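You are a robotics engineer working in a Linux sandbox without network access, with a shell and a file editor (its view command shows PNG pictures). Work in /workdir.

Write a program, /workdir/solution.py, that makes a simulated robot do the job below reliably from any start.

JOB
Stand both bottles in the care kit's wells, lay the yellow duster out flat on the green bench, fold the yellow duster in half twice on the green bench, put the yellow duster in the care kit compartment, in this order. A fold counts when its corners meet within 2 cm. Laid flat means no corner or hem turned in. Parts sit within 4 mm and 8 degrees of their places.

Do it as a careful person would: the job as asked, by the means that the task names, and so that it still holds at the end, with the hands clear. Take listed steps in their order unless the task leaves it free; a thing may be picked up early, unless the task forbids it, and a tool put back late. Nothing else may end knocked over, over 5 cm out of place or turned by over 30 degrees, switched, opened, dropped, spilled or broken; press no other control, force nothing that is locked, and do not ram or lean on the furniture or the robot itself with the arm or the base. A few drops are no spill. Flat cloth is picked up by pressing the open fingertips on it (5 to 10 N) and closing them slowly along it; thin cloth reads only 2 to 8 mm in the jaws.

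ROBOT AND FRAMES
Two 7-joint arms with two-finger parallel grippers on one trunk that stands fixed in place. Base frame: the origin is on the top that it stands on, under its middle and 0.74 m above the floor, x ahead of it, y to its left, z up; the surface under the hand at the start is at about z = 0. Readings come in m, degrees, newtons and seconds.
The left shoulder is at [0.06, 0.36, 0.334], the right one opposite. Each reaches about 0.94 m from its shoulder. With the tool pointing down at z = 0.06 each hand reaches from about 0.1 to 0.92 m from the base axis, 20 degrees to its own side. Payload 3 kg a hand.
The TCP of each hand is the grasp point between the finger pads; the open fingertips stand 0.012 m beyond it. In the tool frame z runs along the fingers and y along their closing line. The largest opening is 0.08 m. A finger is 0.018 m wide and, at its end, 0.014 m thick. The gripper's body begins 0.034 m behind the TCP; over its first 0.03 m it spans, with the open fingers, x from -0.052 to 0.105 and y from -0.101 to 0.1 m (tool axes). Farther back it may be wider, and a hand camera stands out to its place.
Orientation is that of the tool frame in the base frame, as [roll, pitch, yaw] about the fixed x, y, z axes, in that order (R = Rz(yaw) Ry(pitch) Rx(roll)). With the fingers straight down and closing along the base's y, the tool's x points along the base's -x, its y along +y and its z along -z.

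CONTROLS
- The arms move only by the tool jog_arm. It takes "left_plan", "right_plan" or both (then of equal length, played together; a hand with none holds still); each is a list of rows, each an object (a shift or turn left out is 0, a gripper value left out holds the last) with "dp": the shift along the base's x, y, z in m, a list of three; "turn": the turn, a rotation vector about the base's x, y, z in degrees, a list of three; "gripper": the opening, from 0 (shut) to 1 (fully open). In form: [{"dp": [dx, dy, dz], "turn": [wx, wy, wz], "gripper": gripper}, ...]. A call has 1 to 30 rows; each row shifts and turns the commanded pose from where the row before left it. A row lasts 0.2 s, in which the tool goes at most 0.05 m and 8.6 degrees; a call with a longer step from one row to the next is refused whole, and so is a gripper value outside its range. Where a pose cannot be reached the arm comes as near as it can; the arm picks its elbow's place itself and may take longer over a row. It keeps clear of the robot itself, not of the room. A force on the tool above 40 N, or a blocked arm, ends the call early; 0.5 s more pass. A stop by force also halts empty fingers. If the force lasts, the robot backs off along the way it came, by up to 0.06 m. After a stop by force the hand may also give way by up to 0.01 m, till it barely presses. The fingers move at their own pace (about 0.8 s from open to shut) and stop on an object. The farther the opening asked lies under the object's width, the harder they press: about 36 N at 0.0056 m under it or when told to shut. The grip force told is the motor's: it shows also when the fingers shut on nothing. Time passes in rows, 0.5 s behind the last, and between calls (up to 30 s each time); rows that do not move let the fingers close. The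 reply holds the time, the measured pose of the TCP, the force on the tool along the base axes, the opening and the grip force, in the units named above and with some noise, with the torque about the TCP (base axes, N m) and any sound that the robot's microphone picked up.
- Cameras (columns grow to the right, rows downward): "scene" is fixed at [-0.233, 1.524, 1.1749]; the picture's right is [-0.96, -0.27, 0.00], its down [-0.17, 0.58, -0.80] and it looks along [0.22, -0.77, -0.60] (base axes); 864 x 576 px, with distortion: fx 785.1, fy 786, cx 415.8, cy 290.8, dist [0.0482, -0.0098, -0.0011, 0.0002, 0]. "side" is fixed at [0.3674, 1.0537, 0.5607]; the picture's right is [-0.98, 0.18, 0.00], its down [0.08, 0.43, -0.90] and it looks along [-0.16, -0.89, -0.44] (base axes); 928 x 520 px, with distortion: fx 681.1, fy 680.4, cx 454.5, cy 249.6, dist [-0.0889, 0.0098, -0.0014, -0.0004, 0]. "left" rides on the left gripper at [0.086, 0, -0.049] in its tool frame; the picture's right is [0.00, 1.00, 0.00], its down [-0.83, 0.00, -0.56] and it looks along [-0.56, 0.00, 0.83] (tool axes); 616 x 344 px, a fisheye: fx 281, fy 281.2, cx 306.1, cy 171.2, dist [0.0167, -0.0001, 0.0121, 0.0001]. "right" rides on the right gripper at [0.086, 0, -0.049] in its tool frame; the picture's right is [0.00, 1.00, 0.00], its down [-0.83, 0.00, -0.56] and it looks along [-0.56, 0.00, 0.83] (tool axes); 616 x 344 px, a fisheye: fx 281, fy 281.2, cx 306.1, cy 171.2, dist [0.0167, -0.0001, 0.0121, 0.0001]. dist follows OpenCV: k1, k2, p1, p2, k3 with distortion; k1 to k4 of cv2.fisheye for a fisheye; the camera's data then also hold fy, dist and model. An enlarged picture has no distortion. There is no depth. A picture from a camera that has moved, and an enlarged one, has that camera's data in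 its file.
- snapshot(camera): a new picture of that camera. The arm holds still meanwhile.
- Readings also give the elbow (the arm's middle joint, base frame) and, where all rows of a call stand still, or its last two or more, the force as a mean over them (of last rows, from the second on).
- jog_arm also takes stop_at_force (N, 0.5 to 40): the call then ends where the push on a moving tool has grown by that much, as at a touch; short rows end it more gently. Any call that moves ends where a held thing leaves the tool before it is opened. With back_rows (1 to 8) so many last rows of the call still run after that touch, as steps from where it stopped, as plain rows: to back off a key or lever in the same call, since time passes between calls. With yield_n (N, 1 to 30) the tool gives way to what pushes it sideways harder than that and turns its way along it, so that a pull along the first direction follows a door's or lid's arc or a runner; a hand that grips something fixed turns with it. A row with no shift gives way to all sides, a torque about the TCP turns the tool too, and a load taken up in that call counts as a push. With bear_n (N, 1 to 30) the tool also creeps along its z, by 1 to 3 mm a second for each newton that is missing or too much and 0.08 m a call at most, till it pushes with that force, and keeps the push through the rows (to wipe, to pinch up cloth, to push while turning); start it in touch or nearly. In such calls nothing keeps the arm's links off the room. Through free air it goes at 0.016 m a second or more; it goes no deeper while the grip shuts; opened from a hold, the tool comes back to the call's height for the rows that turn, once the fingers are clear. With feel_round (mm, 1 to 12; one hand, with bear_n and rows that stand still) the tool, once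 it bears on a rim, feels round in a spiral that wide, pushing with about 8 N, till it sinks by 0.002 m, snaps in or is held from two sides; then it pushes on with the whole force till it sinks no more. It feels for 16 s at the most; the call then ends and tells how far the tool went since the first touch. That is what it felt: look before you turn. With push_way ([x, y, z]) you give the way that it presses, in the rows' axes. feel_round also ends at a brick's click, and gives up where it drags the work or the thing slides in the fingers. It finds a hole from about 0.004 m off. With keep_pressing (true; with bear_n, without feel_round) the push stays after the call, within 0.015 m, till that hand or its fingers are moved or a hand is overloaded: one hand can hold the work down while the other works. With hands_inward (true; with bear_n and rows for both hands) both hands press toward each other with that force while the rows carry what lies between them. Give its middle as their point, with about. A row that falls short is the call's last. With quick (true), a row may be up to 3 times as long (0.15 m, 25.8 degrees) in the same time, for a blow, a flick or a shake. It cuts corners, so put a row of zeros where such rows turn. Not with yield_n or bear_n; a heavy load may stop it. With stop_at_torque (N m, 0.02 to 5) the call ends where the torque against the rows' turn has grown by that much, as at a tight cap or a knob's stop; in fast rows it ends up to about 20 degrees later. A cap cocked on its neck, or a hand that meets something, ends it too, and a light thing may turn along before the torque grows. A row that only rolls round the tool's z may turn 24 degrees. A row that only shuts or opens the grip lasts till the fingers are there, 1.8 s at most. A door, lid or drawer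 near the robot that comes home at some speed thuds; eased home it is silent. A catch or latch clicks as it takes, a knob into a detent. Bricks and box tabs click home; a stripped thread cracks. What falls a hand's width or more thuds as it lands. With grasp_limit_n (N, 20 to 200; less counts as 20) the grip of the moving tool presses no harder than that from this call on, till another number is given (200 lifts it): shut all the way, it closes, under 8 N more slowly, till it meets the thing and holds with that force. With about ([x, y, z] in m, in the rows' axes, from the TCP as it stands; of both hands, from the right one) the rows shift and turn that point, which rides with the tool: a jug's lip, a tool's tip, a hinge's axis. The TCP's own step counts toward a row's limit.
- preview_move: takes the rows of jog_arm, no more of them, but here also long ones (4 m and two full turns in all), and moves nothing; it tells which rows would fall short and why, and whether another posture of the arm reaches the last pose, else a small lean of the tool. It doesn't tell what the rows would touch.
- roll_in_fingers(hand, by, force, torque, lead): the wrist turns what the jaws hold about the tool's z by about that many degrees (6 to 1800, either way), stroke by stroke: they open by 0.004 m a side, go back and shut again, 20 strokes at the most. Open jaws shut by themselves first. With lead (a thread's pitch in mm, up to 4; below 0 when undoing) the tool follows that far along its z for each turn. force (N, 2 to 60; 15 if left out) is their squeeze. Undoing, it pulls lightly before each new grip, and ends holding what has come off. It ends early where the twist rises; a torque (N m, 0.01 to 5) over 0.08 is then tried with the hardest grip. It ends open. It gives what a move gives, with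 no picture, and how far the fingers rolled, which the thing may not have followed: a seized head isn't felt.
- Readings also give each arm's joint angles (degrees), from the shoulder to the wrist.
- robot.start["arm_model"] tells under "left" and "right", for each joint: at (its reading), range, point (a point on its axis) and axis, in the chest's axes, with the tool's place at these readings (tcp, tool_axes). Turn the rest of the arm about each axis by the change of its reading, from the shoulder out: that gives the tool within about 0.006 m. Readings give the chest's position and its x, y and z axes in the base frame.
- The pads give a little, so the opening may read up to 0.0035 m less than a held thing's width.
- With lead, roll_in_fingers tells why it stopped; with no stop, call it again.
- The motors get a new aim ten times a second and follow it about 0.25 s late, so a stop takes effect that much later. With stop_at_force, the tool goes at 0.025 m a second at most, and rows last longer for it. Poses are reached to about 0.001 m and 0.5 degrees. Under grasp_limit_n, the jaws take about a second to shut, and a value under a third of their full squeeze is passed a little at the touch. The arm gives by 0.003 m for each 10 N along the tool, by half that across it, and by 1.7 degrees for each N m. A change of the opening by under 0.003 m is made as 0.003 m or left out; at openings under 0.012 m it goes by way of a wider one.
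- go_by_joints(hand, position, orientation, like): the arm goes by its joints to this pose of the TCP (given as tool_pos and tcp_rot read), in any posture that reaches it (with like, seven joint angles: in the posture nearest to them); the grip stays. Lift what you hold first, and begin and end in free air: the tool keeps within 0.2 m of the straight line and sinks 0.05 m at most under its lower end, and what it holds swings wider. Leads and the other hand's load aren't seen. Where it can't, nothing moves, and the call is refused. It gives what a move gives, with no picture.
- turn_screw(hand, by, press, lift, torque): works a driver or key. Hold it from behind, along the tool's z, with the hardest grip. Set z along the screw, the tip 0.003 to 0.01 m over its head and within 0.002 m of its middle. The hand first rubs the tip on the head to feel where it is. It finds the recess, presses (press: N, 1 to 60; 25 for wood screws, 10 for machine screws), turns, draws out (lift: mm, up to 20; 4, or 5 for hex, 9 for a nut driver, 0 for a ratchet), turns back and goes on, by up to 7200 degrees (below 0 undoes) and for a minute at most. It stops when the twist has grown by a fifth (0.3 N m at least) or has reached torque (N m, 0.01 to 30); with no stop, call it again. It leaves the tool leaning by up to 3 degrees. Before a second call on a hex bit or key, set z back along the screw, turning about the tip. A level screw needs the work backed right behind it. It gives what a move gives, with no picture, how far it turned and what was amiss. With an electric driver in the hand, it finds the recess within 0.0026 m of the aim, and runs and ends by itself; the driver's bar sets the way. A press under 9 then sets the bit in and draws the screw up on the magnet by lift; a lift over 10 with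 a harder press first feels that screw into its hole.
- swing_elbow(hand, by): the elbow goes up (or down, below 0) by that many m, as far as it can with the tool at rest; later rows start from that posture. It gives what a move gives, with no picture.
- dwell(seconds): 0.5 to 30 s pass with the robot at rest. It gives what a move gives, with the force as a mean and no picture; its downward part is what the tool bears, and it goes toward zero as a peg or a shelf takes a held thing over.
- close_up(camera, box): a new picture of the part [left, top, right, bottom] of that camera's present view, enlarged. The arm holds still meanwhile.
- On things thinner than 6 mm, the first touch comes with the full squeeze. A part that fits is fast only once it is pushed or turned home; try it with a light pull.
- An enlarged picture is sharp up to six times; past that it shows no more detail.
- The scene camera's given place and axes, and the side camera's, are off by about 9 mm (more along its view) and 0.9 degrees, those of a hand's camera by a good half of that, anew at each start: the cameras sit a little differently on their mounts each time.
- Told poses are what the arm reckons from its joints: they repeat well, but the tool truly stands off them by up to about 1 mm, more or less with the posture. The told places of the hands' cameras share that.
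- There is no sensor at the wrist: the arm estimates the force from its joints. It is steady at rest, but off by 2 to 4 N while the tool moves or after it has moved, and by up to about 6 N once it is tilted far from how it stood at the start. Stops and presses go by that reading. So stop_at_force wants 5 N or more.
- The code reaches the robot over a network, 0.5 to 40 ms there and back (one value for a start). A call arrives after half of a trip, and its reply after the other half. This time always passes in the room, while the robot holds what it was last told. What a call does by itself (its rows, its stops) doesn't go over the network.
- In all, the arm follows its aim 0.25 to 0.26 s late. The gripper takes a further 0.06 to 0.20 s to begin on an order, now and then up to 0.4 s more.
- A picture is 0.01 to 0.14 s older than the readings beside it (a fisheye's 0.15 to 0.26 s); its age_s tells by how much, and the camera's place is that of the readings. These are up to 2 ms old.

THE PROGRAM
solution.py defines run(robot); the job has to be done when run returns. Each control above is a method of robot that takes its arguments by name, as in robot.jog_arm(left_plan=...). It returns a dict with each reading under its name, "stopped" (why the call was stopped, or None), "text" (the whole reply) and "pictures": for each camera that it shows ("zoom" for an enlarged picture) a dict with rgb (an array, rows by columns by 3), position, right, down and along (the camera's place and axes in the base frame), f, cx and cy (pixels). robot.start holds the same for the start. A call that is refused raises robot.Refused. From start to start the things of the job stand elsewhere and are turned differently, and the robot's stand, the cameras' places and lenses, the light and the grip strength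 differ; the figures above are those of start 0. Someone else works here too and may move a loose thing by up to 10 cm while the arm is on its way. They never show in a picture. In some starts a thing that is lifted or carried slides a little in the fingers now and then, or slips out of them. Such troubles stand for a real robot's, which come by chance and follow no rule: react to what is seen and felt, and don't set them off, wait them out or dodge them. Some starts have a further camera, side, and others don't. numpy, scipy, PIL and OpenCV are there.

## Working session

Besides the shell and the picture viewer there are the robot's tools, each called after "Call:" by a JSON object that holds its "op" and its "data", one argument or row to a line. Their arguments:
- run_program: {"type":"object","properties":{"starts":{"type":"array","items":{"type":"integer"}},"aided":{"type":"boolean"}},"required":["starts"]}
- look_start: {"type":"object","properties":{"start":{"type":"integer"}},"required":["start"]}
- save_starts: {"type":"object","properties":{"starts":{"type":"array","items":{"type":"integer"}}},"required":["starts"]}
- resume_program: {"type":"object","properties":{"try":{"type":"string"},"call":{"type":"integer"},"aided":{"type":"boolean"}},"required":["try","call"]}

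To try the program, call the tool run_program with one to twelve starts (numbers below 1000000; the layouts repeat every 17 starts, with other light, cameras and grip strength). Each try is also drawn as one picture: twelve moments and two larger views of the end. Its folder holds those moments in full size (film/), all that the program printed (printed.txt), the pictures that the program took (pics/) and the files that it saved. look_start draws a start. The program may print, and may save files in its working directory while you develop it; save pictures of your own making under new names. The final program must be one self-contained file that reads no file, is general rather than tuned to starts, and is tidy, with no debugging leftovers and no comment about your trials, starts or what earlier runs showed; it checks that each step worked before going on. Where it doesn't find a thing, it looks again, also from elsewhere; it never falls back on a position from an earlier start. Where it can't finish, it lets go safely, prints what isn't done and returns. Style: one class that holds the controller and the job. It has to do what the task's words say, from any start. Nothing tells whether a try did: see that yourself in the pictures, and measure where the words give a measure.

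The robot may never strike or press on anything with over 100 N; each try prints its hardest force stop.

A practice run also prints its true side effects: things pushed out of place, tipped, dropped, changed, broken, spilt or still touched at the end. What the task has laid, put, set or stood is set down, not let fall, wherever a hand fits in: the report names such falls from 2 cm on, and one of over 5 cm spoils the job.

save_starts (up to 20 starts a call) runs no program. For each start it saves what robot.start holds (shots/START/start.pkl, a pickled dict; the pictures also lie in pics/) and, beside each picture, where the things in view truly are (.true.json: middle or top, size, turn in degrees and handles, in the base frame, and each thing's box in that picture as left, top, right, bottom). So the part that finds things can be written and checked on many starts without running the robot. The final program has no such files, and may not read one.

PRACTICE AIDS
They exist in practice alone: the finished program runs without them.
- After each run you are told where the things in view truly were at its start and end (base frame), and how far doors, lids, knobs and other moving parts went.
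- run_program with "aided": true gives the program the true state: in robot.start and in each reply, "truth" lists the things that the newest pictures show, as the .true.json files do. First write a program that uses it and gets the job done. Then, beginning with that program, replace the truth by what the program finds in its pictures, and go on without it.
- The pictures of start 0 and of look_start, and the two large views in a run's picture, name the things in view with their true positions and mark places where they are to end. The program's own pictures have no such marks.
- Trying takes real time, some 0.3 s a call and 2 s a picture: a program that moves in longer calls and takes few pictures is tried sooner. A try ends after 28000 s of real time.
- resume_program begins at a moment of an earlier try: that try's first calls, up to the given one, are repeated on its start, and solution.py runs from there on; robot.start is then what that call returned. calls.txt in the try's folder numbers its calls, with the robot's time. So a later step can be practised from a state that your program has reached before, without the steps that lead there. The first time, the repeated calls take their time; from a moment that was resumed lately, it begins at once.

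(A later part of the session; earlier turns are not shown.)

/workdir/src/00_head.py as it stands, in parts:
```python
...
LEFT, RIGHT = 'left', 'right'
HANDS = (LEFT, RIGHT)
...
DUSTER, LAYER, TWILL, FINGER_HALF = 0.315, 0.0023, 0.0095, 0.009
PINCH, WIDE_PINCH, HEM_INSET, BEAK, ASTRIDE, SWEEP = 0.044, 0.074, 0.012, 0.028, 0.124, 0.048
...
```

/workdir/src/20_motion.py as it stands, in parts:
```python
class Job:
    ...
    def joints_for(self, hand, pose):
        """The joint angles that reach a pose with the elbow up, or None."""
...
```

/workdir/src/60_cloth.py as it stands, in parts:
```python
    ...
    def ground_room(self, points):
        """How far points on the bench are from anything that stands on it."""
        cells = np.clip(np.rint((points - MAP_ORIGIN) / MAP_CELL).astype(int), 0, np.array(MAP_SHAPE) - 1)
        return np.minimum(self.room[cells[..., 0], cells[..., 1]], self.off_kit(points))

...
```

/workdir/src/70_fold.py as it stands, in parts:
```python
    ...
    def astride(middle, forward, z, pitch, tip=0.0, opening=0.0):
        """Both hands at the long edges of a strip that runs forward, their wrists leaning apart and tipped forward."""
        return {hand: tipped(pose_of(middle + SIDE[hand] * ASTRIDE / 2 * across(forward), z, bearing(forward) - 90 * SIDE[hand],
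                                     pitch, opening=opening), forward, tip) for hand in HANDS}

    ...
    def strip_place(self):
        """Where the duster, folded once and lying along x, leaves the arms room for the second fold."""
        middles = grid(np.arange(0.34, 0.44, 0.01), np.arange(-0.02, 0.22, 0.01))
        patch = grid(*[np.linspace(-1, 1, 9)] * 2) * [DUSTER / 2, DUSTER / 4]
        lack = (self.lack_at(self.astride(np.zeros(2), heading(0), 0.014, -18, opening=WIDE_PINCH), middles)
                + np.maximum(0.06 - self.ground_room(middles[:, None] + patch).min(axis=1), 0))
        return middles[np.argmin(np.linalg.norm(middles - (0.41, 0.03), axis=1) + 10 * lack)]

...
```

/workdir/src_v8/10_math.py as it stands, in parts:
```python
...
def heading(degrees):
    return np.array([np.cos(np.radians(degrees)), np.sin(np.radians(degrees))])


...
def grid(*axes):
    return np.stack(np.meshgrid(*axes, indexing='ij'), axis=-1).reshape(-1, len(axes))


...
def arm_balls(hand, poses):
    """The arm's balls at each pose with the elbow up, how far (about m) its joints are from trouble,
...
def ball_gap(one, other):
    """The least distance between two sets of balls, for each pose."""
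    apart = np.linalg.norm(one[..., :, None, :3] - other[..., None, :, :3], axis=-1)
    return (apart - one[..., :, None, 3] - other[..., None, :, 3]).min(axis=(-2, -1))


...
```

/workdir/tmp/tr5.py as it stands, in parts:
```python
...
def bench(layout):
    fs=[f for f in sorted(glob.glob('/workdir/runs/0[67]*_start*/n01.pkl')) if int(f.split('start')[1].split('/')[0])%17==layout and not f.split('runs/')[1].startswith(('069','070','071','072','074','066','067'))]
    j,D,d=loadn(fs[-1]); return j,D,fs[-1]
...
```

```bash
cd /workdir && cat src/70_fold.py src/80_stow.py src/90_job.py; cat dev/e_all.py dev/debug.py dev/build.sh dev/e_tmp.py
```

```text
    # ------------------------------------------------------------------ folding the duster

    @staticmethod
    def fold_stops(length, ground):
        """Stops on which two halves that hang this long are trailed down briskly, so that their hems don't turn under."""
        travel = 1.25 * length + 0.05
        return [(short, height + ground) for short, height in (
            (travel, length + 0.045), (travel, length + 0.016), (travel - 0.07, length - 0.02),
            (travel - 0.13, length - 0.07), (0.057, 0.03), (0.025, 0.012), (0, 0.004))]

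    def trail_down(self, legs, forward, release):
        """Lays the hanging halves down, and lets go by (ahead, rise, opening) steps that sweep the crease over."""
        if (self.move({**legs[0], 'step': 0.02}, {'rows': 3}, *legs[1:-1], step=0.1, quick=True)
                and self.move(legs[-1], {'rows': 1}, step=0.02)):
            opened = [{hand: changed(pose, pose[:2] + forward * ahead, pose[2] + rise, opening=opening)
                       for hand, pose in legs[-1].items()} for ahead, rise, opening in release]
            self.move(*opened[:-1], {'rows': 2}, {**opened[-1], 'step': 0.01})
            self.move({hand: changed(pose, z=TRAVEL_HEIGHT) for hand, pose in opened[-1].items()})

    @staticmethod
    def astride(middle, forward, z, pitch, tip=0.0, opening=0.0):
        """Both hands at the long edges of a strip that runs forward, their wrists leaning apart and tipped forward."""
        return {hand: tipped(pose_of(middle + SIDE[hand] * ASTRIDE / 2 * across(forward), z, bearing(forward) - 90 * SIDE[hand],
                                     pitch, opening=opening), forward, tip) for hand in HANDS}

    def lack_at(self, leg, shifts):
        """By how much the arms lack room with a leg shifted by each of these steps."""
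        tracks = {hand: changed(np.tile(pose, (len(shifts), 1)), pose[:2] + shifts) for hand, pose in leg.items()}
        return np.maximum(0.012 - self.pair_margins(tracks), 0)

    def strip_place(self):
        """Where the duster, folded once and lying along x, leaves the arms room for the second fold."""
        middles = grid(np.arange(0.34, 0.44, 0.01), np.arange(-0.02, 0.22, 0.01))
        patch = grid(*[np.linspace(-1, 1, 9)] * 2) * [DUSTER / 2, DUSTER / 4]
        lack = (self.lack_at(self.astride(np.zeros(2), heading(0), 0.014, -18, opening=WIDE_PINCH), middles)
                + np.maximum(0.06 - self.ground_room(middles[:, None] + patch).min(axis=1), 0))
        return middles[np.argmin(np.linalg.norm(middles - (0.41, 0.03), axis=1) + 10 * lack)]

    def fold_once(self, duster):
        """Lifts the duster along its middle, so that its halves hang side by side, and trails them down as one.

        The corner that curls is kept away from the bench in both folds where that can be.
        Returns the direction from the open edge to the crease.
        """
        middle, stops = self.strip_place(), self.fold_stops((duster['size'].mean() - PINCH) / 2, 2 * LAYER)
        ways, courses, curling = [], [], self.curling_corners(duster) - duster['middle']
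        for turns, angle in itertools.product(range(4), (90, 270)):
            corners, forward = np.roll(duster['quad'], turns, axis=0), heading(angle)
            ends = np.array([corners[:2].mean(axis=0), corners[2:].mean(axis=0)])
            ahead = -across(unit(ends[1] - ends[0]))
            turn, points = wrapped(angle - bearing(ahead)), ends + 0.018 * unit(ends[::-1] - ends) - 0.002 * ahead
            beneath = curling[np.argmax(curling @ ahead)]
            if abs(turn) < 135:
                path = self.path_to(middle + forward * (DUSTER / 4 - PINCH / 2), forward, stops)
                near_kit = np.maximum(0.04 - self.off_kit(path[0][:2] + np.outer(np.linspace(-0.5, 0.5, 9), [DUSTER, 0])), 0)
                poses = [pose_of(point, 0.014, bearing(ahead) - 90, opening=PINCH) for point in points]
                cost = abs(turn) / 60 + 100 * near_kit.max() + 4 * (beneath @ self.laid < 0) + 12 * (turned(beneath, turn)[0] < 0)
                ways.append((cost, self.carry_tracks(poses, turn, path, np.linalg.norm(points[0] - points[1])), [0, 0]))
                courses.append(forward)
        index, legs = self.approach(self.plans_for(ways), 3 * WORST_COST)
        if not legs:
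            raise Trouble('the flat duster is out of reach')
        log('RES fold1', middle, courses[index], 'curling', curling + duster['middle'], 'laid', self.laid, ways[index][0])
        if self.pinch(legs[0], 0.016) and self.move(*shut(legs[1:3]), step=0.012) and self.move(*shut(legs[3:5]), step=0.025):
            self.duster_place = middle
            legs = self.stretched(shut(legs[5:]), np.linalg.norm(self.aim[LEFT][:2] - self.aim[RIGHT][:2]) + 0.02)
            self.trail_down(legs, courses[index], ((0.008, 0, 0.02), (0.018, 0, 0.04), (0.028, 0, 0.056), (0.04, 0.003, 0.056)))
        self.drop_cloth()
        return courses[index]

    def plan_landing(self, middle, stops):
        """The direction, and the legs, on which both hands have most room to trail the twice folded duster down."""
        ends, plans = grid(np.arange(0.38, 0.54, 0.01), np.arange(-0.1, 0.29, 0.02)), []
        patch = grid(np.linspace(-stops[0][0] - 0.02, SWEEP, 8), np.linspace(-0.27, 0.27, 5) * DUSTER)
        for angle in range(-30, 31, 10):
            forward = heading(angle)
            points = self.path_to(np.zeros(2), forward, [*stops, (-SWEEP, stops[-1][1])])
            lacks = [self.lack_at(self.astride(point[:2], forward, point[2], -12, 12), ends) for point in points[1:]]
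            crowded = np.maximum(0.03 - self.ground_room(ends[:, None] + turned(patch, angle)).min(axis=1), 0)
            costs = 100 * (sum(lacks) + 4 * (lacks[-1] + crowded)) + 2 * np.linalg.norm(ends - middle, axis=1) + abs(angle) / 100
            plans.append((costs.min(), forward, ends[np.argmin(costs)]))
        cost, forward, end = min(plans, key=lambda plan: plan[0])
        log('RES landing', round(cost, 1), forward, end)
        return forward, [self.astride(point[:2], forward, point[2], -12, 12) for point in self.path_to(end, forward, stops)]

    def fold_again(self, strip, crease):
        """Lifts the strip across its middle, and trails both halves down away from the robot.

        Returns the direction from the four corners to the corner where the creases meet.
        """
        by_y = strip['quad'][np.argsort(-strip['quad'][:, 1])]
        edges = np.array([by_y[:2].mean(axis=0), by_y[2:].mean(axis=0)])
        ahead = -across(unit(edges[0] - edges[1]))
        middle = edges.mean(axis=0) + 0.005 * (crease - ahead)
        poses = self.astride(middle, ahead, 0.014, -18, opening=WIDE_PINCH)
        forward, legs = self.plan_landing(middle, self.fold_stops((strip['size'][1] - WIDE_PINCH) / 2, 4 * LAYER))
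        self.note(poses, 0)
        if not self.feasible([poses, *legs], 0.015):
            raise Trouble('there is no room for the second fold')
        low, high = ({hand: changed(pose, z=z, opening=0.0) for hand, pose in poses.items()} for z in (0.11, legs[0][LEFT][2]))
        if (self.travel(self.above(poses, 0.05)) and self.pinch(poses, 0.016, depth=0.003)
                and self.move({**low, 'step': 0.012}, high, legs[0], step=0.02)):
            self.duster_place = (legs[-1][LEFT][:2] + legs[-1][RIGHT][:2]) / 2 - 0.04 * forward
            self.trail_down(legs[1:], forward, ((0.006, 0, 0.024), (SWEEP, 0.002, 0.024)))
        self.drop_cloth()
        return unit(forward + np.sign(crease[1]) * across(forward))

    # ------------------------------------------------------------------ putting the duster away

    def slide_way(self, packet, goal, turn):
        """The cost and the (x, y, turn) stops of a way on which the folded duster slides clear of everything."""
        start, rim = packet['middle'], packet['frame'] - packet['middle']
        rim = np.concatenate([rim, rim / 3, (rim + np.roll(rim, 1, axis=0)) / 2])
        vias = grid(*(mean + np.arange(-5, 6) * 0.04 for mean in (start + goal) / 2), [0, turn / 2, turn])
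        share = np.linspace(0, 1, 7)[:, None, None]
        first, last = np.append(start, 0), np.append(goal, turn)
        stops = np.concatenate([first + (vias - first) * share[:-1], vias + (last - vias) * share])
        angles = np.radians(stops[..., 2, None, None])
        points = stops[..., None, :2] + np.cos(angles) * rim + np.sin(angles) * rim[:, ::-1] * [-1, 1]
        room = self.ground_room(points).min(axis=-1)
        lack = np.maximum(0.015 - room, 0) + 0.1 * (room <= 0)
        costs = 100 * lack.sum(axis=0) + 2 * np.linalg.norm(np.diff(stops[..., :2], axis=0), axis=-1).sum(axis=0)
        return costs.min(), stops[::2, np.argmin(costs)]

    def stroke_plans(self, stops):
        """Yields the plans on which one hand slides the folded duster through as many of the stops as it can."""
        for count in range(len(stops), 1, -1):
            track = np.array([pose_of(stop[:2], 0.02, stop[2], opening=0.06) for stop in stops[:count]])
            ways = [(0, [changed(track, yaw=track[:, 3] + angle)], [0]) for angle in range(0, 180, 20)]
            yield from (plan for plan in itertools.islice(self.plans_for(ways, 0.1), 2) if self.feasible(plan[2]))

    def slide(self, stops):
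        """Presses open fingertips on the folded duster's middle and slides it through (x, y, turn) stops.

        Returns through how many degrees it was turned.
        """
        done = 0
        while done < len(stops) - 1:
            legs = self.approach(self.stroke_plans(stops[done:]), np.inf, len(stops))[1]
            if not legs:
                break
            (hand, pressed), = self.press(legs[0], 0.025, 0.0008).items()
            self.move(*(self.above(leg, pressed[2] - self.touch_height(pressed)) for leg in legs[1:]), step=0.02)
            self.duster_place = self.aim[hand][:2]
            self.move({hand: changed(self.aim[hand], z=TRAVEL_HEIGHT)})
            done += len(legs) - 1
        return stops[done, 2]

    def entry(self, angle):
        """For the folded duster coming from this side of the kit: where its middle waits, where the drag ends,
        and by how much it brushes a bottle on the way."""
        middle, outward = COMPARTMENT_MIDDLE - [0.012 * abs(np.sin(np.radians(angle))), 0], heading(angle)
        diamond = turned(SQUARE * DUSTER / 4, angle + 45)
        diamond = np.concatenate([diamond + (np.roll(diamond, 1, axis=0) - diamond) * share for share in (0, 0.25, 0.5, 0.75)])
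        back = next(back for back in np.arange(0.15, 0.4, 0.005)
                    if (np.abs(middle + back * outward + diamond) - KIT_HALF).max(axis=1).min() > 0.032)
        ahead = min(0.085, *((COMPARTMENT_HALF - 0.03) / np.maximum(np.abs(outward), 0.01)))
        passing = min(abs((bottle['well'] - middle) @ across(outward)) - bottle['radius'] for bottle in BOTTLES.values())
        brush = max(0.115 - passing, 0) * (outward[0] > 0)
        return self.on_kit(middle + back * outward), self.on_kit(middle - ahead * outward), brush

    @staticmethod
    def drag_ways(tip, forward, end, cost=0.0):
        """Ways on which the jaws take the folded duster's closed corner and draw it over the kit's rim."""
        start = tip - BEAK * forward
        stops = ((start, 0.014, 0), (start + 0.015 * forward, 0.055, 0), (0.72 * start + 0.28 * end, 0.07, 0.5),
                 (0.5 * start + 0.5 * end, 0.07, 1), (end - 0.06 * forward, 0.065, 1), (end, 0.034, 1))
        return [(cost + abs(twist) / 15, [np.array([
            pose_of(xy, z, bearing(forward) + twist * share, opening=0.078 if z < 0.02 else 0.03) for xy, z, share in stops])], [0])
            for twist in (0, -35, 35)]

    def plan_entry(self, packet, closed):
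        """The stops of the slide and the end of the drag that get the duster into the kit."""
        ways, courses = [], []
        for angle, farther in itertools.product(range(60, 301, 15), (0.0, 0.08)):
            forward, (waiting, end, brush) = -heading(angle + self.kit[2]), self.entry(angle)
            waiting = waiting - farther * forward
            cost, stops = self.slide_way(packet, waiting, wrapped(bearing(forward) - bearing(closed)))
            if cost < 5:
                cost += abs(wrapped(angle - 45, 90)) / 45 + 10 * farther + 150 * brush
                ways += self.drag_ways(waiting + DUSTER / 8 ** 0.5 * forward, forward, end, cost)
                courses += [(stops, end, angle, farther)] * 3
        for cost, index, legs in self.plans_for(ways, 0.02):
            if self.feasible(legs):
                log('RES entry', round(cost, 1), courses[index][1:], index % 3, list(legs[0]))
                return courses[index][:2]
        raise Trouble('there is no room to draw the duster into the care kit')

    def draw_in(self, tip, closed, end):
        """Takes the folded duster by its closed corner and draws it into the compartment. Returns whether it was tried."""
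        plans = self.plans_for(self.drag_ways(tip, closed, end), 0.02)
        legs = self.approach((plan for plan in plans if self.feasible(plan[2], 0.005)), np.inf, 6)[1]
        if legs and self.pinch(legs[0], 0.012, depth=0.0):
            if self.move({**shut(legs)[1], 'step': 0.012}, *shut(legs[2:]), step=0.018):
                self.duster_place = self.on_kit(COMPARTMENT_MIDDLE)
        self.drop_cloth()
        return bool(legs)

    def overhang_of(self, packet):
        """How far the folded duster's middle, and its outline, lie beyond the compartment's walls."""
        return [(np.abs(turned(points - self.on_kit(COMPARTMENT_MIDDLE), -self.kit[2])) - COMPARTMENT_HALF).max()
                for points in (packet['middle'], packet['outline'])]

    def put_away(self, packet, closed):
        """Slides the folded duster next to the kit, its closed corner first, and draws it into the compartment.

        Returns whether it lies there still folded.
        """
        entry, kit = None, self.kit
        for _ in range(8):
            tip = max(packet['frame'], key=lambda corner: corner @ closed)
            closed = unit(tip - packet['middle'])
            middle, outline = self.overhang_of(packet)
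            log('RES overhang', round(middle, 3), round(outline, 3))
            if not self.is_folded_twice(packet, closed, middle < -0.03):
                return False
            if outline < 0.012:
                return True
            if middle < -0.03:
                turn = wrapped(self.kit[2] - bearing(packet['frame'][1] - packet['frame'][0]), 90)
                closed = turned(closed, self.slide(np.linspace([*packet['middle'], 0], [*self.on_kit(COMPARTMENT_MIDDLE), turn], 3)))
            else:
                self.check_kit()
                waits = (entry and np.linalg.norm(self.kit[:2] - kit[:2]) < 0.008 and closed @ unit(entry[1] - tip) > 0.93
                         and np.linalg.norm(packet['middle'] - entry[0][-1, :2]) < 0.03)
                if not (waits and self.draw_in(tip, closed, entry[1])):
                    entry, kit = self.plan_entry(packet, closed), self.kit
                    closed = turned(closed, self.slide(entry[0]))
            packet = self.see_duster()
            if self.off_kit(packet['middle']) < 0.05:
                self.follow_kit([packet['view']])
        return False

    # ------------------------------------------------------------------ the job

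    def stow_duster(self):
        """Lays the duster flat, folds it twice and puts it away; begins anew where a step has come out badly."""
        for _ in range(10):
            try:
                self.check_kit()
                crease = self.fold_once(self.lay_flat())
                strip = self.see_duster()
                if self.is_folded_once(strip, crease):
                    closed = self.fold_again(strip, crease)
                    if self.put_away(self.see_duster(), closed):
                        return
            except Trouble as trouble:
                print('beginning anew:', trouble)
                log('RES trouble', trouble)
                self.drop_cloth()
        raise Trouble('the duster is not folded and put away')
LIMIT = 2400
def closeup(j, tag, point, yaw=None, distance=0.2):
    hand = LEFT if point[1] > 0 else RIGHT
    v = j.look_at(hand, raised(point, 0.005), distance, yaw, 200)
    keep = {k: v[k] for k in v if k not in ('red', 'blue', 'light', 'bench', 'yellow', 'smooth', 'shading')}
    pickle.dump(dict(view=keep, truth=j.robot.truth['yellow duster'], point=point), open(f'c{j.count:02d}_{tag}.pkl', 'wb'))

def is_folded_once(j, d, crease):
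    C = report(j, 'F1')[:, :2]
    D = np.sort(np.linalg.norm(C[:, None] - C, axis=2), axis=1)
    ok = 0.11 < d['size'][0] < 0.2 and d['size'][1] > 0.25
    if ok:
        for k, corner in enumerate(d['quad'][np.argsort(d['quad'] @ crease)[:2]]): closeup(j, f'F1{k}', corner + 0.2 * (d['middle'] - corner))
    return ok and D[:, 1].max() < 0.022
def is_folded_twice(j, d, closed, stowed):
    C = report(j, 'IN' if stowed else 'F2')[:, :2]
    ok = d['size'][1] < 0.2 and d['size'][0] > 0.135
    if ok: closeup(j, 'F2', d['middle'] - 0.075 * closed, distance=0.24 if stowed else 0.2)
    return ok and np.linalg.norm(C[:, None] - C, axis=2).max() < 0.026
Job.is_folded_once, Job.is_folded_twice = is_folded_once, is_folded_twice

def run(robot):
    j = Job(Spy(robot))
    j.chance = np.random.default_rng(j.robot.id + 5)
    j.survey()
    for name in BOTTLES:
        try: j.stow_bottle(name)
        except Trouble as t: log('RES trouble', t)
    try:
        j.stow_duster()
        j.note(what='DONE')
    except TimeUp:
        pass
    except Trouble as t: log('RES trouble', t)
    j.travel({})


# ======================= development only =======================
import time, pickle
np.set_printoptions(precision=3, suppress=True, linewidth=220)
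LOG = open('log.txt', 'w')
def log(*a):
    print(*a, file=LOG, flush=True)

class TimeUp(Exception): pass
class Spy:
    def __init__(self, robot):
        self.last = 0; self.r = robot; self.start = robot.start; self.Refused = robot.Refused
        self.t0 = time.time(); self.n = 0; self.truth = {}; self.note(robot.start)
        self.id = STARTS.get(tuple(robot.start['left_tool_pos']), int(robot.start['left_tool_pos'][0] * 1e4) % 100 + 100)
    def note(self, s):
        for t in s.get('truth') or []:
            was = self.truth.get(t['name'])
            if was and any(k in t['name'] for k in ('kit', 'bottle', 'brush', ' tin')) and 'centre' in t and np.linalg.norm(np.subtract(t['centre'], was['centre'])) > 0.003:
                log('RES MOVED', t['name'], was['centre'], t['centre'], t.get('tilt'))
            self.truth[t['name']] = t
            if t['name'] == 'yellow duster' and t['own_corners'] != getattr(self, 'last', 0) and s.get('pictures'):
                self.last = t['own_corners']
                C = np.array(t['own_corners'])
                log('   truth', t['own_corners'], 'open', t['lies_open'], 'top', t['top_z'], 'sides', np.linalg.norm(C - np.roll(C, -1, 0), axis=1))
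    def __getattr__(self, name):
        f = getattr(self.r, name)
        def call(**kw):
            s = f(**kw); self.n += 1
            head = f"  #{self.n} {name} rt={time.time()-self.t0:.0f} t={s.get('clock')}"
            if name == 'jog_arm':
                extra = [l for l in s['text'].split('\n') if not l.startswith(('clock', 'left_', 'right_', 'chest', 'left joints', 'right joints', 'stop'))]
                for h in HANDS:
                    if h + '_plan' in kw:
                        head += f" | {h[0]}{len(kw[h+'_plan'])} {s[h+'_tool_pos']} F={s[h+'_wrist_force']} o={s[h+'_opening']} g={s[h+'_finger_force']}"
                if s['stopped'] or extra: head += f"\n  !! {s['stopped']} {extra} q={s['left_joint angles']} {s['right_joint angles']}"
            log(head); self.note(s)
            return s
        return call

LIMIT = 1700
import sys
_see = Job.see_duster
def see_duster(self):
    self.duster = _see(self)
    return self.duster
Job.see_duster = see_duster
NAMES = dict(hang_out='hang', spread='hem', tug='tug', turn_out='wipe', fold_once='fold1', fold_again='fold2', slide='slide', draw_in='drag')
def note(self, poses=None, cost=0, what=None):
    duster = self.duster
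    frame = sys._getframe()
    while what is None:
        frame = frame.f_back; what = NAMES.get(frame.f_code.co_name)
        if what == 'hem' and frame.f_locals['inward'] is None: what = 'tips'
    if time.time() - self.robot.t0 > LIMIT and what in ('hang', 'tips', 'hem'): raise TimeUp
    self.count = getattr(self, 'count', 0) + 1
    v = duster['view']; mid = duster['middle']; cell = 0.001; o = mid - 0.24
    im = np.clip(top_view(v, v['rgb'], o, (480, 480), cell, 0.002), 0, 255).astype(np.uint8)[..., ::-1].copy()
    px = lambda p: tuple(int(round(t)) for t in ((np.asarray(p)[:2] - o) / cell)[::-1])
    T = self.robot.truth.get('yellow duster')
    if T:
        for c in T['own_corners']: cv2.circle(im, px(c), 5, (0, 0, 255), 1, cv2.LINE_AA)
    for h, p in (poses or {}).items():
        u = heading(p[3] + 90) * p[6] / 2
        cv2.line(im, px(p[:2] - u), px(p[:2] + u), (255, 0, 0) if h == LEFT else (255, 0, 255), 2, cv2.LINE_AA)
    cv2.putText(im, f"{self.robot.id}.{self.count} {what} a={duster['area']:.2f} T={T['lies_open'] if T else '-'}", (3, 470), 0, 0.8, (255, 255, 255), 2, cv2.LINE_AA)
    cv2.imwrite(f'n{self.count:02d}.jpg', im)
    log('RES note', self.count, what, round(cost, 1), round(duster['area'], 3), T['lies_open'] if T else '', 'call', self.robot.n, 'rt', round(time.time() - self.robot.t0))
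    keep = {k: v[k] for k in v if k not in ('red', 'blue', 'light', 'bench', 'yellow', 'smooth', 'shading')}
    pickle.dump(dict(view=keep, truth=T, kit=self.kit, bottles=self.bottles, walls=self.walls, room=None if self.room is None else self.room.astype(np.float16), err=self.camera_error, bench=self.bench_colour, aim=self.aim, call=self.robot.n), open(f'n{self.count:02d}.pkl', 'wb'))
Job.note = note

def report(j, what, variant=''):
    C = np.array(j.robot.truth['yellow duster']['own_corners'])
    D = np.linalg.norm(C[:, None] - C, axis=2) * 1000
    log('RES RESULT', what, variant, 'd01 d23 d12 d30 d02 d13', np.round([D[0, 1], D[2, 3], D[1, 2], D[3, 0], D[0, 2], D[1, 3]]), j.duster['size'], round(j.duster['fill'], 2))
    j.note(what=what)
    return C

#!/bin/bash
# build.sh [experiment.py ...]
cd /workdir
if [ -z "$1" ]; then cat src/*.py > solution.py; else cat $(ls src/*.py | grep -v 99_) dev/starts.py dev/debug.py "$@" > solution.py; fi
python3 -c "import ast;ast.parse(open('solution.py').read())" && wc -l solution.py
def run(robot):
    j = resumed(robot)
    d = j.see_duster(); C = report(j, 'before')
    crease = np.array([0, np.sign((d['middle'] - C[:, :2].mean(axis=0))[1])])
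    closed = j.fold_again(d, crease)
    log('RES done', j.put_away(j.see_duster(), closed))
```

```bash
cd /workdir && sed -n 1,70p runs/075*/log.txt | cut -c1-420
```

```text
   truth [[0.56, -0.038, 0.001], [0.242, -0.039, 0.001], [0.241, -0.042, 0.005], [0.556, -0.043, 0.001]] open 0.52 top 0.014 sides [0.318 0.005 0.315 0.006]
  #1 go_by_joints rt=2 t=355.6
   swing right [ 0.5  -0.37  0.3   0.   10.    0.    0.08] [ -1.223 -10.638   0.    133.719  -0.225  66.916  -1.111] [-0.2, -10.6, -1.0, 133.7, -0.5, 66.9, -1.2] [ 0.  -0.   0.   0.2  0.   0.   0. ] None
  #2 go_by_joints rt=5 t=357.4
   swing left [ 0.44  -0.04   0.378  0.    26.     0.     0.08 ] [40.277 11.502  0.    95.408 16.492 93.37  38.292] [39.3, 11.4, 1.1, 95.6, 16.5, 93.1, 38.3] [-0.    -0.    -0.    -0.054  0.     0.186  0.   ] None
  #3 close_up rt=7 t=None
RES RESULT before  d01 d23 d12 d30 d02 d13 [318. 315.   5.   6. 319. 314.] [0.163 0.323] 0.97
RES note 1 before 0 0.514 0.52 call 3 rt 7
RES landing 0.1 [1. 0.] [0.45 0.  ]
RES note 2 fold2 0 0.514 0.52 call 3 rt 8
  #4 go_by_joints rt=16 t=363.5
   swing left [  0.394   0.128   0.1   -89.706 -18.     -0.      0.074] [  38.013    5.535   -0.     154.926   60.42    16.197 -109.699] [33.3, 5.6, 4.6, 155.0, 60.0, 16.0, -109.4] [ 0.     0.    -0.     0.174 -0.1    0.193  0.006] None
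  #5 go_by_joints rt=19 t=366.5
   swing right [  0.395  -0.052   0.1    90.294 -18.     -0.      0.074] [ 45.977  10.873   0.    147.749  56.894  14.938 -98.861] [41.2, 10.9, 4.8, 148.0, 55.7, 14.0, -98.1] [ 0.     0.001  0.     0.074 -0.1    0.193  0.006] None
  #6 jog_arm rt=23 t=369.2 | l2 [0.3946, 0.0996, 0.0637] F=[-0.6, 0.8, 0.4] o=0.0738 g=0.0 | r2 [0.3939, -0.0237, 0.0633] F=[1.1, -0.3, 1.0] o=0.0736 g=0.1
  #7 jog_arm rt=24 t=369.9 | l1 [0.3947, 0.1, 0.0636] F=[-1.3, 0.7, 0.3] o=0.0738 g=0.1 | r1 [0.3941, -0.0238, 0.0627] F=[1.8, -1.3, 0.6] o=0.0736 g=0.0
  !! stopped in row 1 (left hand): the arm was blocked (arm near the other arm); the commanded pose is now the measured one [] q=[-12.5, 21.4, 46.4, 155.6, 18.9, -0.3, -77.9] [42.8, 19.7, 6.8, 142.0, 64.3, 10.5, -104.1]
  #8 jog_arm rt=34 t=373.4 | l14 [0.3941, 0.1008, 0.0162] F=[-0.9, 0.5, 1.3] o=0.0738 g=0.0
  !! stopped in row 14 (left hand): the force on the tool changed by as much as was asked; the commanded pose now lies on the row's line, as far along as the tool got [] q=[-4.2, 30.9, 36.8, 152.9, 16.7, -7.4, -79.2] [42.8, 19.7, 6.7, 142.0, 64.2, 10.6, -104.0]
  #9 jog_arm rt=51 t=377.1 | r14 [0.3958, -0.0241, 0.0173] F=[-1.1, -1.4, 3.5] o=0.0736 g=0.1
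  !! stopped in row 14 (right hand): the force on the tool changed by as much as was asked; the commanded pose now lies on the row's line, as far along as the tool got [] q=[-4.2, 30.8, 36.9, 153.0, 16.7, -7.5, -79.2] [18.6, 31.2, 29.3, 140.7, 52.0, -1.9, -99.7]
touch {'left': np.float64(0.0028), 'right': np.float64(0.0037)}
  #10 jog_arm rt=55 t=377.8 | l1 [0.3945, 0.1014, 0.0164] F=[0.2, 1.0, 1.9] o=0.0738 g=0.0 | r1 [0.3956, -0.024, 0.0171] F=[-0.6, -2.0, 5.3] o=0.0736 g=0.1
  #11 jog_arm rt=88 t=383.1 | l9 [0.3987, 0.1005, 0.0163] F=[0.7, 0.7, 2.5] o=0.0108 g=45.0 | r9 [0.3914, -0.0234, 0.0173] F=[-0.8, -0.5, 2.5] o=0.0053 g=8.2
  !! stopped in row 5 (left hand): the force on the tool passed its limit at 40 N (the readings are from after the stop); the commanded pose is now the measured one ['the right forearm leant on something, up to 12 N'] q=[-4.5, 31.0, 36.6, 152.3, 16.1, -6.6, -79.3] [18.9, 31.1, 29.5, 141.2, 51.9, -2.1, -99.1]
  #12 jog_arm rt=96 t=384.4 | l4 [0.3986, 0.1004, 0.018] F=[1.0, 0.7, 0.0] o=0.0108 g=45.0 | r4 [0.3911, -0.0233, 0.0183] F=[0.1, -0.5, 0.8] o=0.0053 g=8.2
  #13 jog_arm rt=103 t=385.8 | r4 [0.3912, -0.0234, 0.0208] F=[-0.4, -1.1, -0.2] o=0.0053 g=7.9
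  #14 jog_arm rt=111 t=387.1 | r4 [0.3912, -0.0234, 0.0227] F=[0.1, 0.1, -0.4] o=0.0053 g=7.5
RES pinch 0 {'left': (0.0108, 45.1, array([  0.394,   0.1  , -89.706, -18.   ,   0.074])), 'right': (0.0053, 7.5, array([  0.395,  -0.024,  90.294, -18.   ,   0.074]))}
  #15 jog_arm rt=147 t=391.9 | l21 [0.2434, 0.0612, 0.191] F=[-0.4, -1.3, 0.2] o=0.0035 g=15.0 | r21 [0.2441, -0.0617, 0.19] F=[-2.0, -0.6, 1.6] o=0.0053 g=7.8
  #16 jog_arm rt=172 t=395.3 | l9 [0.4249, 0.0616, 0.0328] F=[-0.3, -0.7, 1.5] o=0.0035 g=15.2 | r9 [0.4253, -0.0618, 0.0321] F=[3.9, -0.9, 0.9] o=0.0053 g=8.6
  #17 jog_arm rt=181 t=396.4 | l3 [0.4495, 0.0613, 0.0272] F=[-0.8, -0.7, 4.6] o=0.0039 g=16.6 | r3 [0.4503, -0.0614, 0.0243] F=[1.7, 1.6, 1.8] o=0.0055 g=9.0
  #18 jog_arm rt=195 t=398.5 | l8 [0.4974, 0.0622, 0.0273] F=[0.6, 1.0, -0.4] o=0.0239 g=0.1 | r8 [0.4984, -0.0615, 0.0262] F=[0.5, -2.8, 0.0] o=0.0239 g=0.1
  #19 jog_arm rt=196 t=399.4 | l2 [0.4973, 0.0623, 0.0993] F=[-1.2, 1.6, -0.2] o=0.0239 g=0.1 | r2 [0.4975, -0.0618, 0.0986] F=[0.5, -2.0, -0.9] o=0.0239 g=0.1
  #20 jog_arm rt=197 t=400.2 | l1 [0.4975, 0.09, 0.0996] F=[-0.5, 1.2, -0.1] o=0.0239 g=0.1 | r1 [0.4979, -0.0894, 0.0993] F=[0.1, -0.2, 0.7] o=0.0239 g=0.0
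  #21 go_by_joints rt=202 t=403.0
   swing right [ 0.5  -0.37  0.3   0.   10.    0.    0.08] [ -1.223 -10.638   0.    133.719  -0.225  66.916  -1.111] [-1.6, -10.7, 0.3, 133.7, 0.0, 66.9, -1.3] [-0.     0.     0.    -0.117  0.    -0.198 -0.056] None
  #22 go_by_joints rt=206 t=405.9
   swing left [ 0.45   0.     0.378  0.    26.     0.     0.08 ] [36.703  8.377  0.    99.41  15.216 93.458 34.764] [35.5, 8.4, 1.5, 99.3, 14.8, 93.5, 35.2] [-0.    -0.001  0.     0.131 -0.1   -0.279 -0.056] None
  #23 jog_arm rt=208 t=407.2 | l1 [0.4499, 0.0001, 0.3779] F=[0.1, 1.1, -0.8] o=0.08 g=0.1 | r1 [0.4999, -0.37, 0.3002] F=[-0.1, -0.6, -0.6] o=0.0798 g=0.1
  #24 close_up rt=209 t=None
   truth [[0.355, -0.109, 0.003], [0.348, -0.096, 0.004], [0.354, -0.098, 0.007], [0.356, -0.107, 0.001]] open 0.27 top 0.018 sides [0.015 0.007 0.011 0.003]
RES overhang 0.391 0.477
RES RESULT F2  d01 d23 d12 d30 d02 d13 [15. 11.  7.  3. 12. 14.] [0.164 0.169] 0.94
RES note 3 F2 0 0.263 0.27 call 24 rt 210
  #25 go_by_joints rt=214 t=409.9
   swing left [ 0.5   0.37  0.3   0.   10.    0.    0.08] [ -1.21  -10.627  -0.    133.714  -0.23   66.923  -1.1  ] [-0.5, -10.5, -0.7, 133.6, -0.3, 67.1, -1.0] [ 0.     0.    -0.     0.109  0.2    0.099  0.   ] None
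  #26 go_by_joints rt=217 t=412.3
   swing right [ 0.421 -0.076  0.123  0.    26.     0.     0.08 ] [ 33.591  16.304   0.    129.039  16.643  57.882  21.811] [32.5, 16.3, 1.1, 129.0, 16.4, 57.9, 22.0] [-0.   0.   0.   0.   0.1  0.   0. ] None
  #27 close_up rt=218 t=None
  #28 go_by_joints rt=223 t=415.8
   swing right [ 0.346 -0.543  0.348  0.    26.     0.     0.08 ] [-25.959 -22.532  -0.    137.577 -11.06   88.657 -23.368] [-25.2, -22.4, -0.8, 137.5, -11.2, 88.6, -23.0] [ 0.  -0.  -0.  -0.2 -0.1 -0.   0. ] None
  #29 close_up rt=225 t=None
   kit score 0.1198265267049947 [   0.304   -0.544 -166.655] [(array([   0.3  ,   -0.551, -166.895]), np.float32(0.3337384)), (array([   0.304,   -0.544, -166.995]), np.float32(0.41643214))]
RES entry 3.2 (array([ 0.268, -0.534]), 165, 0.0) 0 ['right']
  option 1.9 7 {'right': array([  0.412,  -0.012,   0.02 , -40.   ,  10.   ,   0.   ,   0.06 ])}
  #30 go_by_joints rt=233 t=421.2
   swing right [  0.412  -0.012   0.1   -40.     10.      0.      0.06 ] [ 43.59   16.063   0.    136.892  20.361  29.738  65.639] [42.1, 16.1, 1.5, 137.0, 19.7, 29.4, 66.2] [-0.001  0.    -0.    -0.009  0.    -0.099  0.02 ] None
  #31 jog_arm rt=236 t=422.5 | r1 [0.4115, -0.0124, 0.0626] F=[0.8, -2.3, 0.9] o=0.0598 g=0.1
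  #32 preview_move rt=236 t=None
  preview every row is in reach
RES note 4 slide 1.9 0.263 0.27 call 32 rt 236
  #33 jog_arm rt=237 t=423.2 | r1 [0.4117, -0.0124, 0.0381] F=[0.5, -2.7, 2.2] o=0.0598 g=0.1
  #34 jog_arm rt=247 t=425.6 | r8 [0.4124, -0.012, 0.0171] F=[0.6, -2.2, 3.0] o=0.0598 g=0.3
  !! stopped in row 8 (right hand): the force on the tool changed by as much as was asked; the commanded pose now lies on the row's line, as far along as the tool got [] q=[-0.5, -10.5, -0.7, 133.7, -0.3, 67.0, -1.0] [40.0, 29.0, 4.4, 133.8, 23.7, 19.7, 61.4]
touch {'right': np.float64(0.0041)}
  #35 jog_arm rt=250 t=426.3 | r1 [0.4115, -0.0126, 0.0169] F=[1.6, -1.6, 2.4] o=0.0598 g=0.2
  #36 jog_arm rt=285 t=432.9 | r30 [0.5883, -0.5473, 0.0167] F=[-1.2, -1.0, 4.6] o=0.0598 g=0.0
  #37 jog_arm rt=288 t=433.8 | r2 [0.5876, -0.5468, 0.0994] F=[0.7, -0.3, 2.2] o=0.0598 g=0.0
  #38 go_by_joints rt=292 t=435.4
```

```bash
cd /workdir/tmp && cat tr5.py | head -60; cat tr6.py | head -40; grep -l "leant" ../runs/07*/log.txt | wc -l; grep -h "leant" ../runs/07[0-5]*/log.txt | sed 's/.*\[\x27\(the [a-z ]*leant[^]]*\)\].*/\1/' | sort | uniq -c | sort -rn | head -30
```

```text
from hv import *
import sys
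KITS={0:(0.361,-0.444,8),1:(0.456,-0.476,3),2:(0.326,-0.388,113),3:(0.281,-0.355,-6),4:(0.275,-0.436,83),5:(0.27,-0.375,-98),6:(0.294,-0.37,178),7:(0.307,-0.325,-65),8:(0.303,-0.425,30),9:(0.295,-0.39,-106),10:(0.299,-0.427,-75),11:(0.335,-0.44,150),12:(0.292,-0.364,-88),13:(0.302,-0.543,-167),14:(0.315,-0.371,115),15:(0.435,-0.181,-95),16:(0.282,-0.379,58)}
def bench(layout):
    fs=[f for f in sorted(glob.glob('/workdir/runs/0[67]*_start*/n01.pkl')) if int(f.split('start')[1].split('/')[0])%17==layout and not f.split('runs/')[1].startswith(('069','070','071','072','074','066','067'))]
    j,D,d=loadn(fs[-1]); return j,D,fs[-1]
if __name__=='__main__':
  for layout in (3,8,16):
    j,D,f=bench(layout); print('layout',layout,j.kit,j.walls,f)
    opts=grid(np.arange(-60,61,10.),np.arange(-30,31,15.))
    for a in range(45,316,15):
        fw=-heading(a+j.kit[2]); mid=j.on_kit(COMPARTMENT_MIDDLE); row=[]
        for hand in HANDS:
            best=None
            for flip in (-360,-180,0,180,360):
                yaw=bearing(fw)+flip
                if abs(yaw)>215: continue
                ms=[]
                for ahead,z in ((0.07,0.034),(0.03,0.06),(-0.04,0.07),(-0.11,0.07),(-0.17,0.06)):
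                    m=[]
                    for tw in (0,-30,30):
                        P=np.array([pose_of(mid+ahead*fw,z,yaw+tw,p,r,0.02) for p,r in opts]); m.append(j.margins(hand,P).max())
                    ms.append((m[0],max(m)))
                ms=np.array(ms)
                if best is None or ms[:,1].min()>best[:,1].min(): best=ms
            row.append(f"{hand[0]} {np.round(best[:,0]*1000).astype(int)} tw {np.round(best[:,1]*1000).astype(int)}")
        w,e=j.entry(a); rim=w+turned(SQUARE*0.079,bearing(fw)+45)
        b=min(abs((j.on_kit(B['well'])-mid)@across(fw))-B['radius'] if (j.on_kit(B['well'])-mid)@fw<0 else 1 for B in BOTTLES.values())
        print(a,*row,'wait',w,'room',round(j.ground_room(np.vstack([rim,(rim+np.roll(rim,1,0))/2])).min()*1000),'bottle',round(b*1000))
from tr5 import *
rng=np.random.default_rng(1)
for layout in range(17):
    j,D,f=bench(layout); t=time.time()
    m=j.strip_place()
    stops=j.fold_stops((0.32-WIDE_PINCH)/2,4*LAYER); fw,legs=j.plan_landing(m,stops)
    poses=j.astride(m,heading(0),0.014,-18,opening=WIDE_PINCH)
    M=j.pair_margins({h:[l[h] for l in [poses]+legs] for h in HANDS})
    end=(legs[-1][LEFT][:2]+legs[-1][RIGHT][:2])/2
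    out=f"{layout} strip {m} course {bearing(fw):.0f} end {end} {np.round(M*1000).astype(int)}"
    for s in (1,-1):
        mid=end-0.04*fw; closed=unit(fw+s*across(fw)); packet=dict(middle=mid,frame=mid+turned(SQUARE*0.08,bearing(fw)))
        try:
            stops,e=j.plan_entry(packet,closed)
            done=0; strokes=0
            while done<len(stops)-1:
                p=next(j.stroke_plans(stops[done:]),None)
                if p is None: break
                done+=len(p[2])-1; strokes+=1
            out+=' | '+open('log.txt').read().split('\n')[-2][10:].replace('array','')+f' turn {stops[-1,2]:.0f} strokes {strokes} done {done}'
        except Trouble: out+=' | NONE'
    print(out,round(time.time()-t))
1
      1 the right forearm leant on something, up to 12 N'
```

```bash
cd /workdir && dev/build.sh dev/e_all.py && cd tmp && cat > f2a.py <<'E'
from tr5 import *
j,D,f=bench(13)
for pitch in (-18,-14,-10,-6):
  for x in (0.39,0.42,0.45,0.48,0.51):
    row=[]
    for y in (0,0.04):
        P=j.astride(np.array([x,y]),heading(0),0.016,pitch,opening=WIDE_PINCH)
        q=j.joints_for(LEFT,P[LEFT])
        gap=ball_gap(*(arm_balls(h,P[h])[0] for h in HANDS))[0]
        row.append(f"y={y} q5 {q[4]:.0f} q6 {q[5]:.0f} q4 {q[3]:.0f} gap {gap*1000:.0f}" if q is not None else 'none')
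    print(pitch,x,*row,sep=' | ')
for layout in range(17):
    j,D,f=bench(layout)
    print(layout, np.round(j.walls,3), j.strip_place(), [ (x,round(float(j.ground_room(np.array([x,0.0])+grid(*[np.linspace(-1, 1, 9)] * 2) * [DUSTER / 2, DUSTER / 4]).min()),3)) for x in (0.41,0.44,0.47)])
E
python3 f2a.py; grep -h "near the other" ../runs/07[0-5]*/log.txt | wc -l;  grep -h -B1 "near the other" ../runs/07[0-5]*/log.txt | cut -c1-330 | tail -30
```

```text
1912 solution.py
-18 | 0.39 | y=0 q5 87 q6 12 q4 140 gap 45 | y=0.04 q5 90 q6 13 q4 143 gap 45
-18 | 0.42 | y=0 q5 79 q6 13 q4 137 gap 45 | y=0.04 q5 82 q6 14 q4 141 gap 45
-18 | 0.45 | y=0 q5 71 q6 14 q4 134 gap 45 | y=0.04 q5 74 q6 15 q4 137 gap 45
-18 | 0.48 | y=0 q5 64 q6 16 q4 131 gap 45 | y=0.04 q5 67 q6 16 q4 134 gap 45
-18 | 0.51 | y=0 q5 58 q6 17 q4 127 gap 45 | y=0.04 q5 60 q6 18 q4 130 gap 45
-14 | 0.39 | y=0 q5 75 q6 10 q4 141 gap 34 | y=0.04 q5 80 q6 10 q4 144 gap 34
-14 | 0.42 | y=0 q5 67 q6 11 q4 138 gap 34 | y=0.04 q5 71 q6 11 q4 141 gap 34
-14 | 0.45 | y=0 q5 59 q6 12 q4 135 gap 34 | y=0.04 q5 63 q6 12 q4 138 gap 34
-14 | 0.48 | y=0 q5 52 q6 14 q4 132 gap 34 | y=0.04 q5 56 q6 14 q4 135 gap 34
-14 | 0.51 | y=0 q5 46 q6 16 q4 128 gap 34 | y=0.04 q5 49 q6 16 q4 131 gap 34
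-10 | 0.39 | y=0 q5 59 q6 8 q4 143 gap 23 | y=0.04 q5 67 q6 8 q4 146 gap 23
-10 | 0.42 | y=0 q5 51 q6 9 q4 140 gap 23 | y=0.04 q5 57 q6 9 q4 143 gap 23
-10 | 0.45 | y=0 q5 43 q6 11 q4 137 gap 23 | y=0.04 q5 49 q6 10 q4 140 gap 23
-10 | 0.48 | y=0 q5 37 q6 13 q4 133 gap 23 | y=0.04 q5 41 q6 12 q4 136 gap 23
-10 | 0.51 | y=0 q5 32 q6 15 q4 128 gap 23 | y=0.04 q5 36 q6 15 q4 132 gap 23
-6 | 0.39 | y=0 q5 37 q6 7 q4 145 gap 13 | y=0.04 q5 46 q6 6 q4 148 gap 13
-6 | 0.42 | y=0 q5 30 q6 9 q4 141 gap 13 | y=0.04 q5 37 q6 8 q4 145 gap 13
-6 | 0.45 | y=0 q5 25 q6 11 q4 137 gap 13 | y=0.04 q5 30 q6 10 q4 141 gap 13
-6 | 0.48 | y=0 q5 21 q6 14 q4 133 gap 13 | y=0.04 q5 24 q6 12 q4 137 gap 13
-6 | 0.51 | y=0 q5 18 q6 16 q4 128 gap 13 | y=0.04 q5 20 q6 15 q4 132 gap 13
0 [ 0.73  -0.678] [0.41 0.03] [(0.41, 0.074), (0.44, 0.045), (0.47, 0.018)]
1 [ 0.684 -0.628] [0.37 0.01] [(0.41, 0.024), (0.44, 0.0), (0.47, 0.0)]
2 [ 0.728 -0.58 ] [0.41 0.03] [(0.41, 0.068), (0.44, 0.038), (0.47, 0.008)]
3 [ 0.732 -0.68 ] [0.41 0.03] [(0.41, 0.075), (0.44, 0.046), (0.47, 0.019)]
4 [ 0.73 -0.68] [0.41 0.03] [(0.41, 0.077), (0.44, 0.048), (0.47, 0.02)]
5 [ 0.73 -0.68] [0.41 0.03] [(0.41, 0.076), (0.44, 0.047), (0.47, 0.018)]
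6 [ 0.73  -0.678] [0.41 0.03] [(0.41, 0.075), (0.44, 0.046), (0.47, 0.018)]
7 [ 0.732 -0.58 ] [0.41 0.03] [(0.41, 0.07), (0.44, 0.04), (0.47, 0.01)]
8 [ 0.73  -0.678] [0.41 0.03] [(0.41, 0.075), (0.44, 0.046), (0.47, 0.018)]
9 [ 0.732 -0.578] [0.41 0.03] [(0.41, 0.07), (0.44, 0.04), (0.47, 0.01)]
10 [ 0.73  -0.678] [0.41 0.03] [(0.41, 0.077), (0.44, 0.048), (0.47, 0.018)]
11 [ 0.682 -0.63 ] [0.37 0.01] [(0.41, 0.022), (0.44, 0.0), (0.47, 0.0)]
12 [ 0.732 -0.578] [0.41 0.03] [(0.41, 0.07), (0.44, 0.04), (0.47, 0.01)]
13 [ 0.732 -0.68 ] [0.41 0.03] [(0.41, 0.092), (0.44, 0.066), (0.47, 0.044)]
14 [ 0.732 -0.58 ] [0.41 0.03] [(0.41, 0.071), (0.44, 0.041), (0.47, 0.011)]
15 [ 0.734 -0.58 ] [0.42 0.13] [(0.41, 0.0), (0.44, 0.0), (0.47, 0.0)]
16 [ 0.734 -0.578] [0.41 0.03] [(0.41, 0.07), (0.44, 0.04), (0.47, 0.01)]
3
  #266 jog_arm rt=1427 t=534.2 | l7 [0.4989, 0.3431, 0.2759] F=[0.0, 0.6, -1.2] o=0.0398 g=0.1
  !! stopped in row 7 (left hand): the arm was blocked (arm near the other arm); the commanded pose is now the measured one [] q=[14.5, -9.4, -12.8, 136.1, 0.2, 62.9, -1.2] [92.4, 37.7, -21.0, 102.8, 18.9, 42.8, 87.1]
--
  #8 jog_arm rt=19 t=368.8 | l1 [0.3989, 0.0976, 0.0533] F=[-1.0, 1.3, 0.3] o=0.0738 g=0.1 | r1 [0.3994, -0.021, 0.0532] F=[0.5, -1.5, 0.8] o=0.0736 g=0.0
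  !! stopped in row 1 (left hand): the arm was blocked (arm near the other arm); the commanded pose is now the measured one [] q=[-9.8, 23.7, 42.9, 154.4, 16.0, -1.4, -76.3] [41.1, 22.0, 8.2, 140.4, 63.9, 9.7, -104.4]
--
  #7 jog_arm rt=24 t=369.9 | l1 [0.3947, 0.1, 0.0636] F=[-1.3, 0.7, 0.3] o=0.0738 g=0.1 | r1 [0.3941, -0.0238, 0.0627] F=[1.8, -1.3, 0.6] o=0.0736 g=0.0
  !! stopped in row 1 (left hand): the arm was blocked (arm near the other arm); the commanded pose is now the measured one [] q=[-12.5, 21.4, 46.4, 155.6, 18.9, -0.3, -77.9] [42.8, 19.7, 6.8, 142.0, 64.3, 10.5, -104.1]
```

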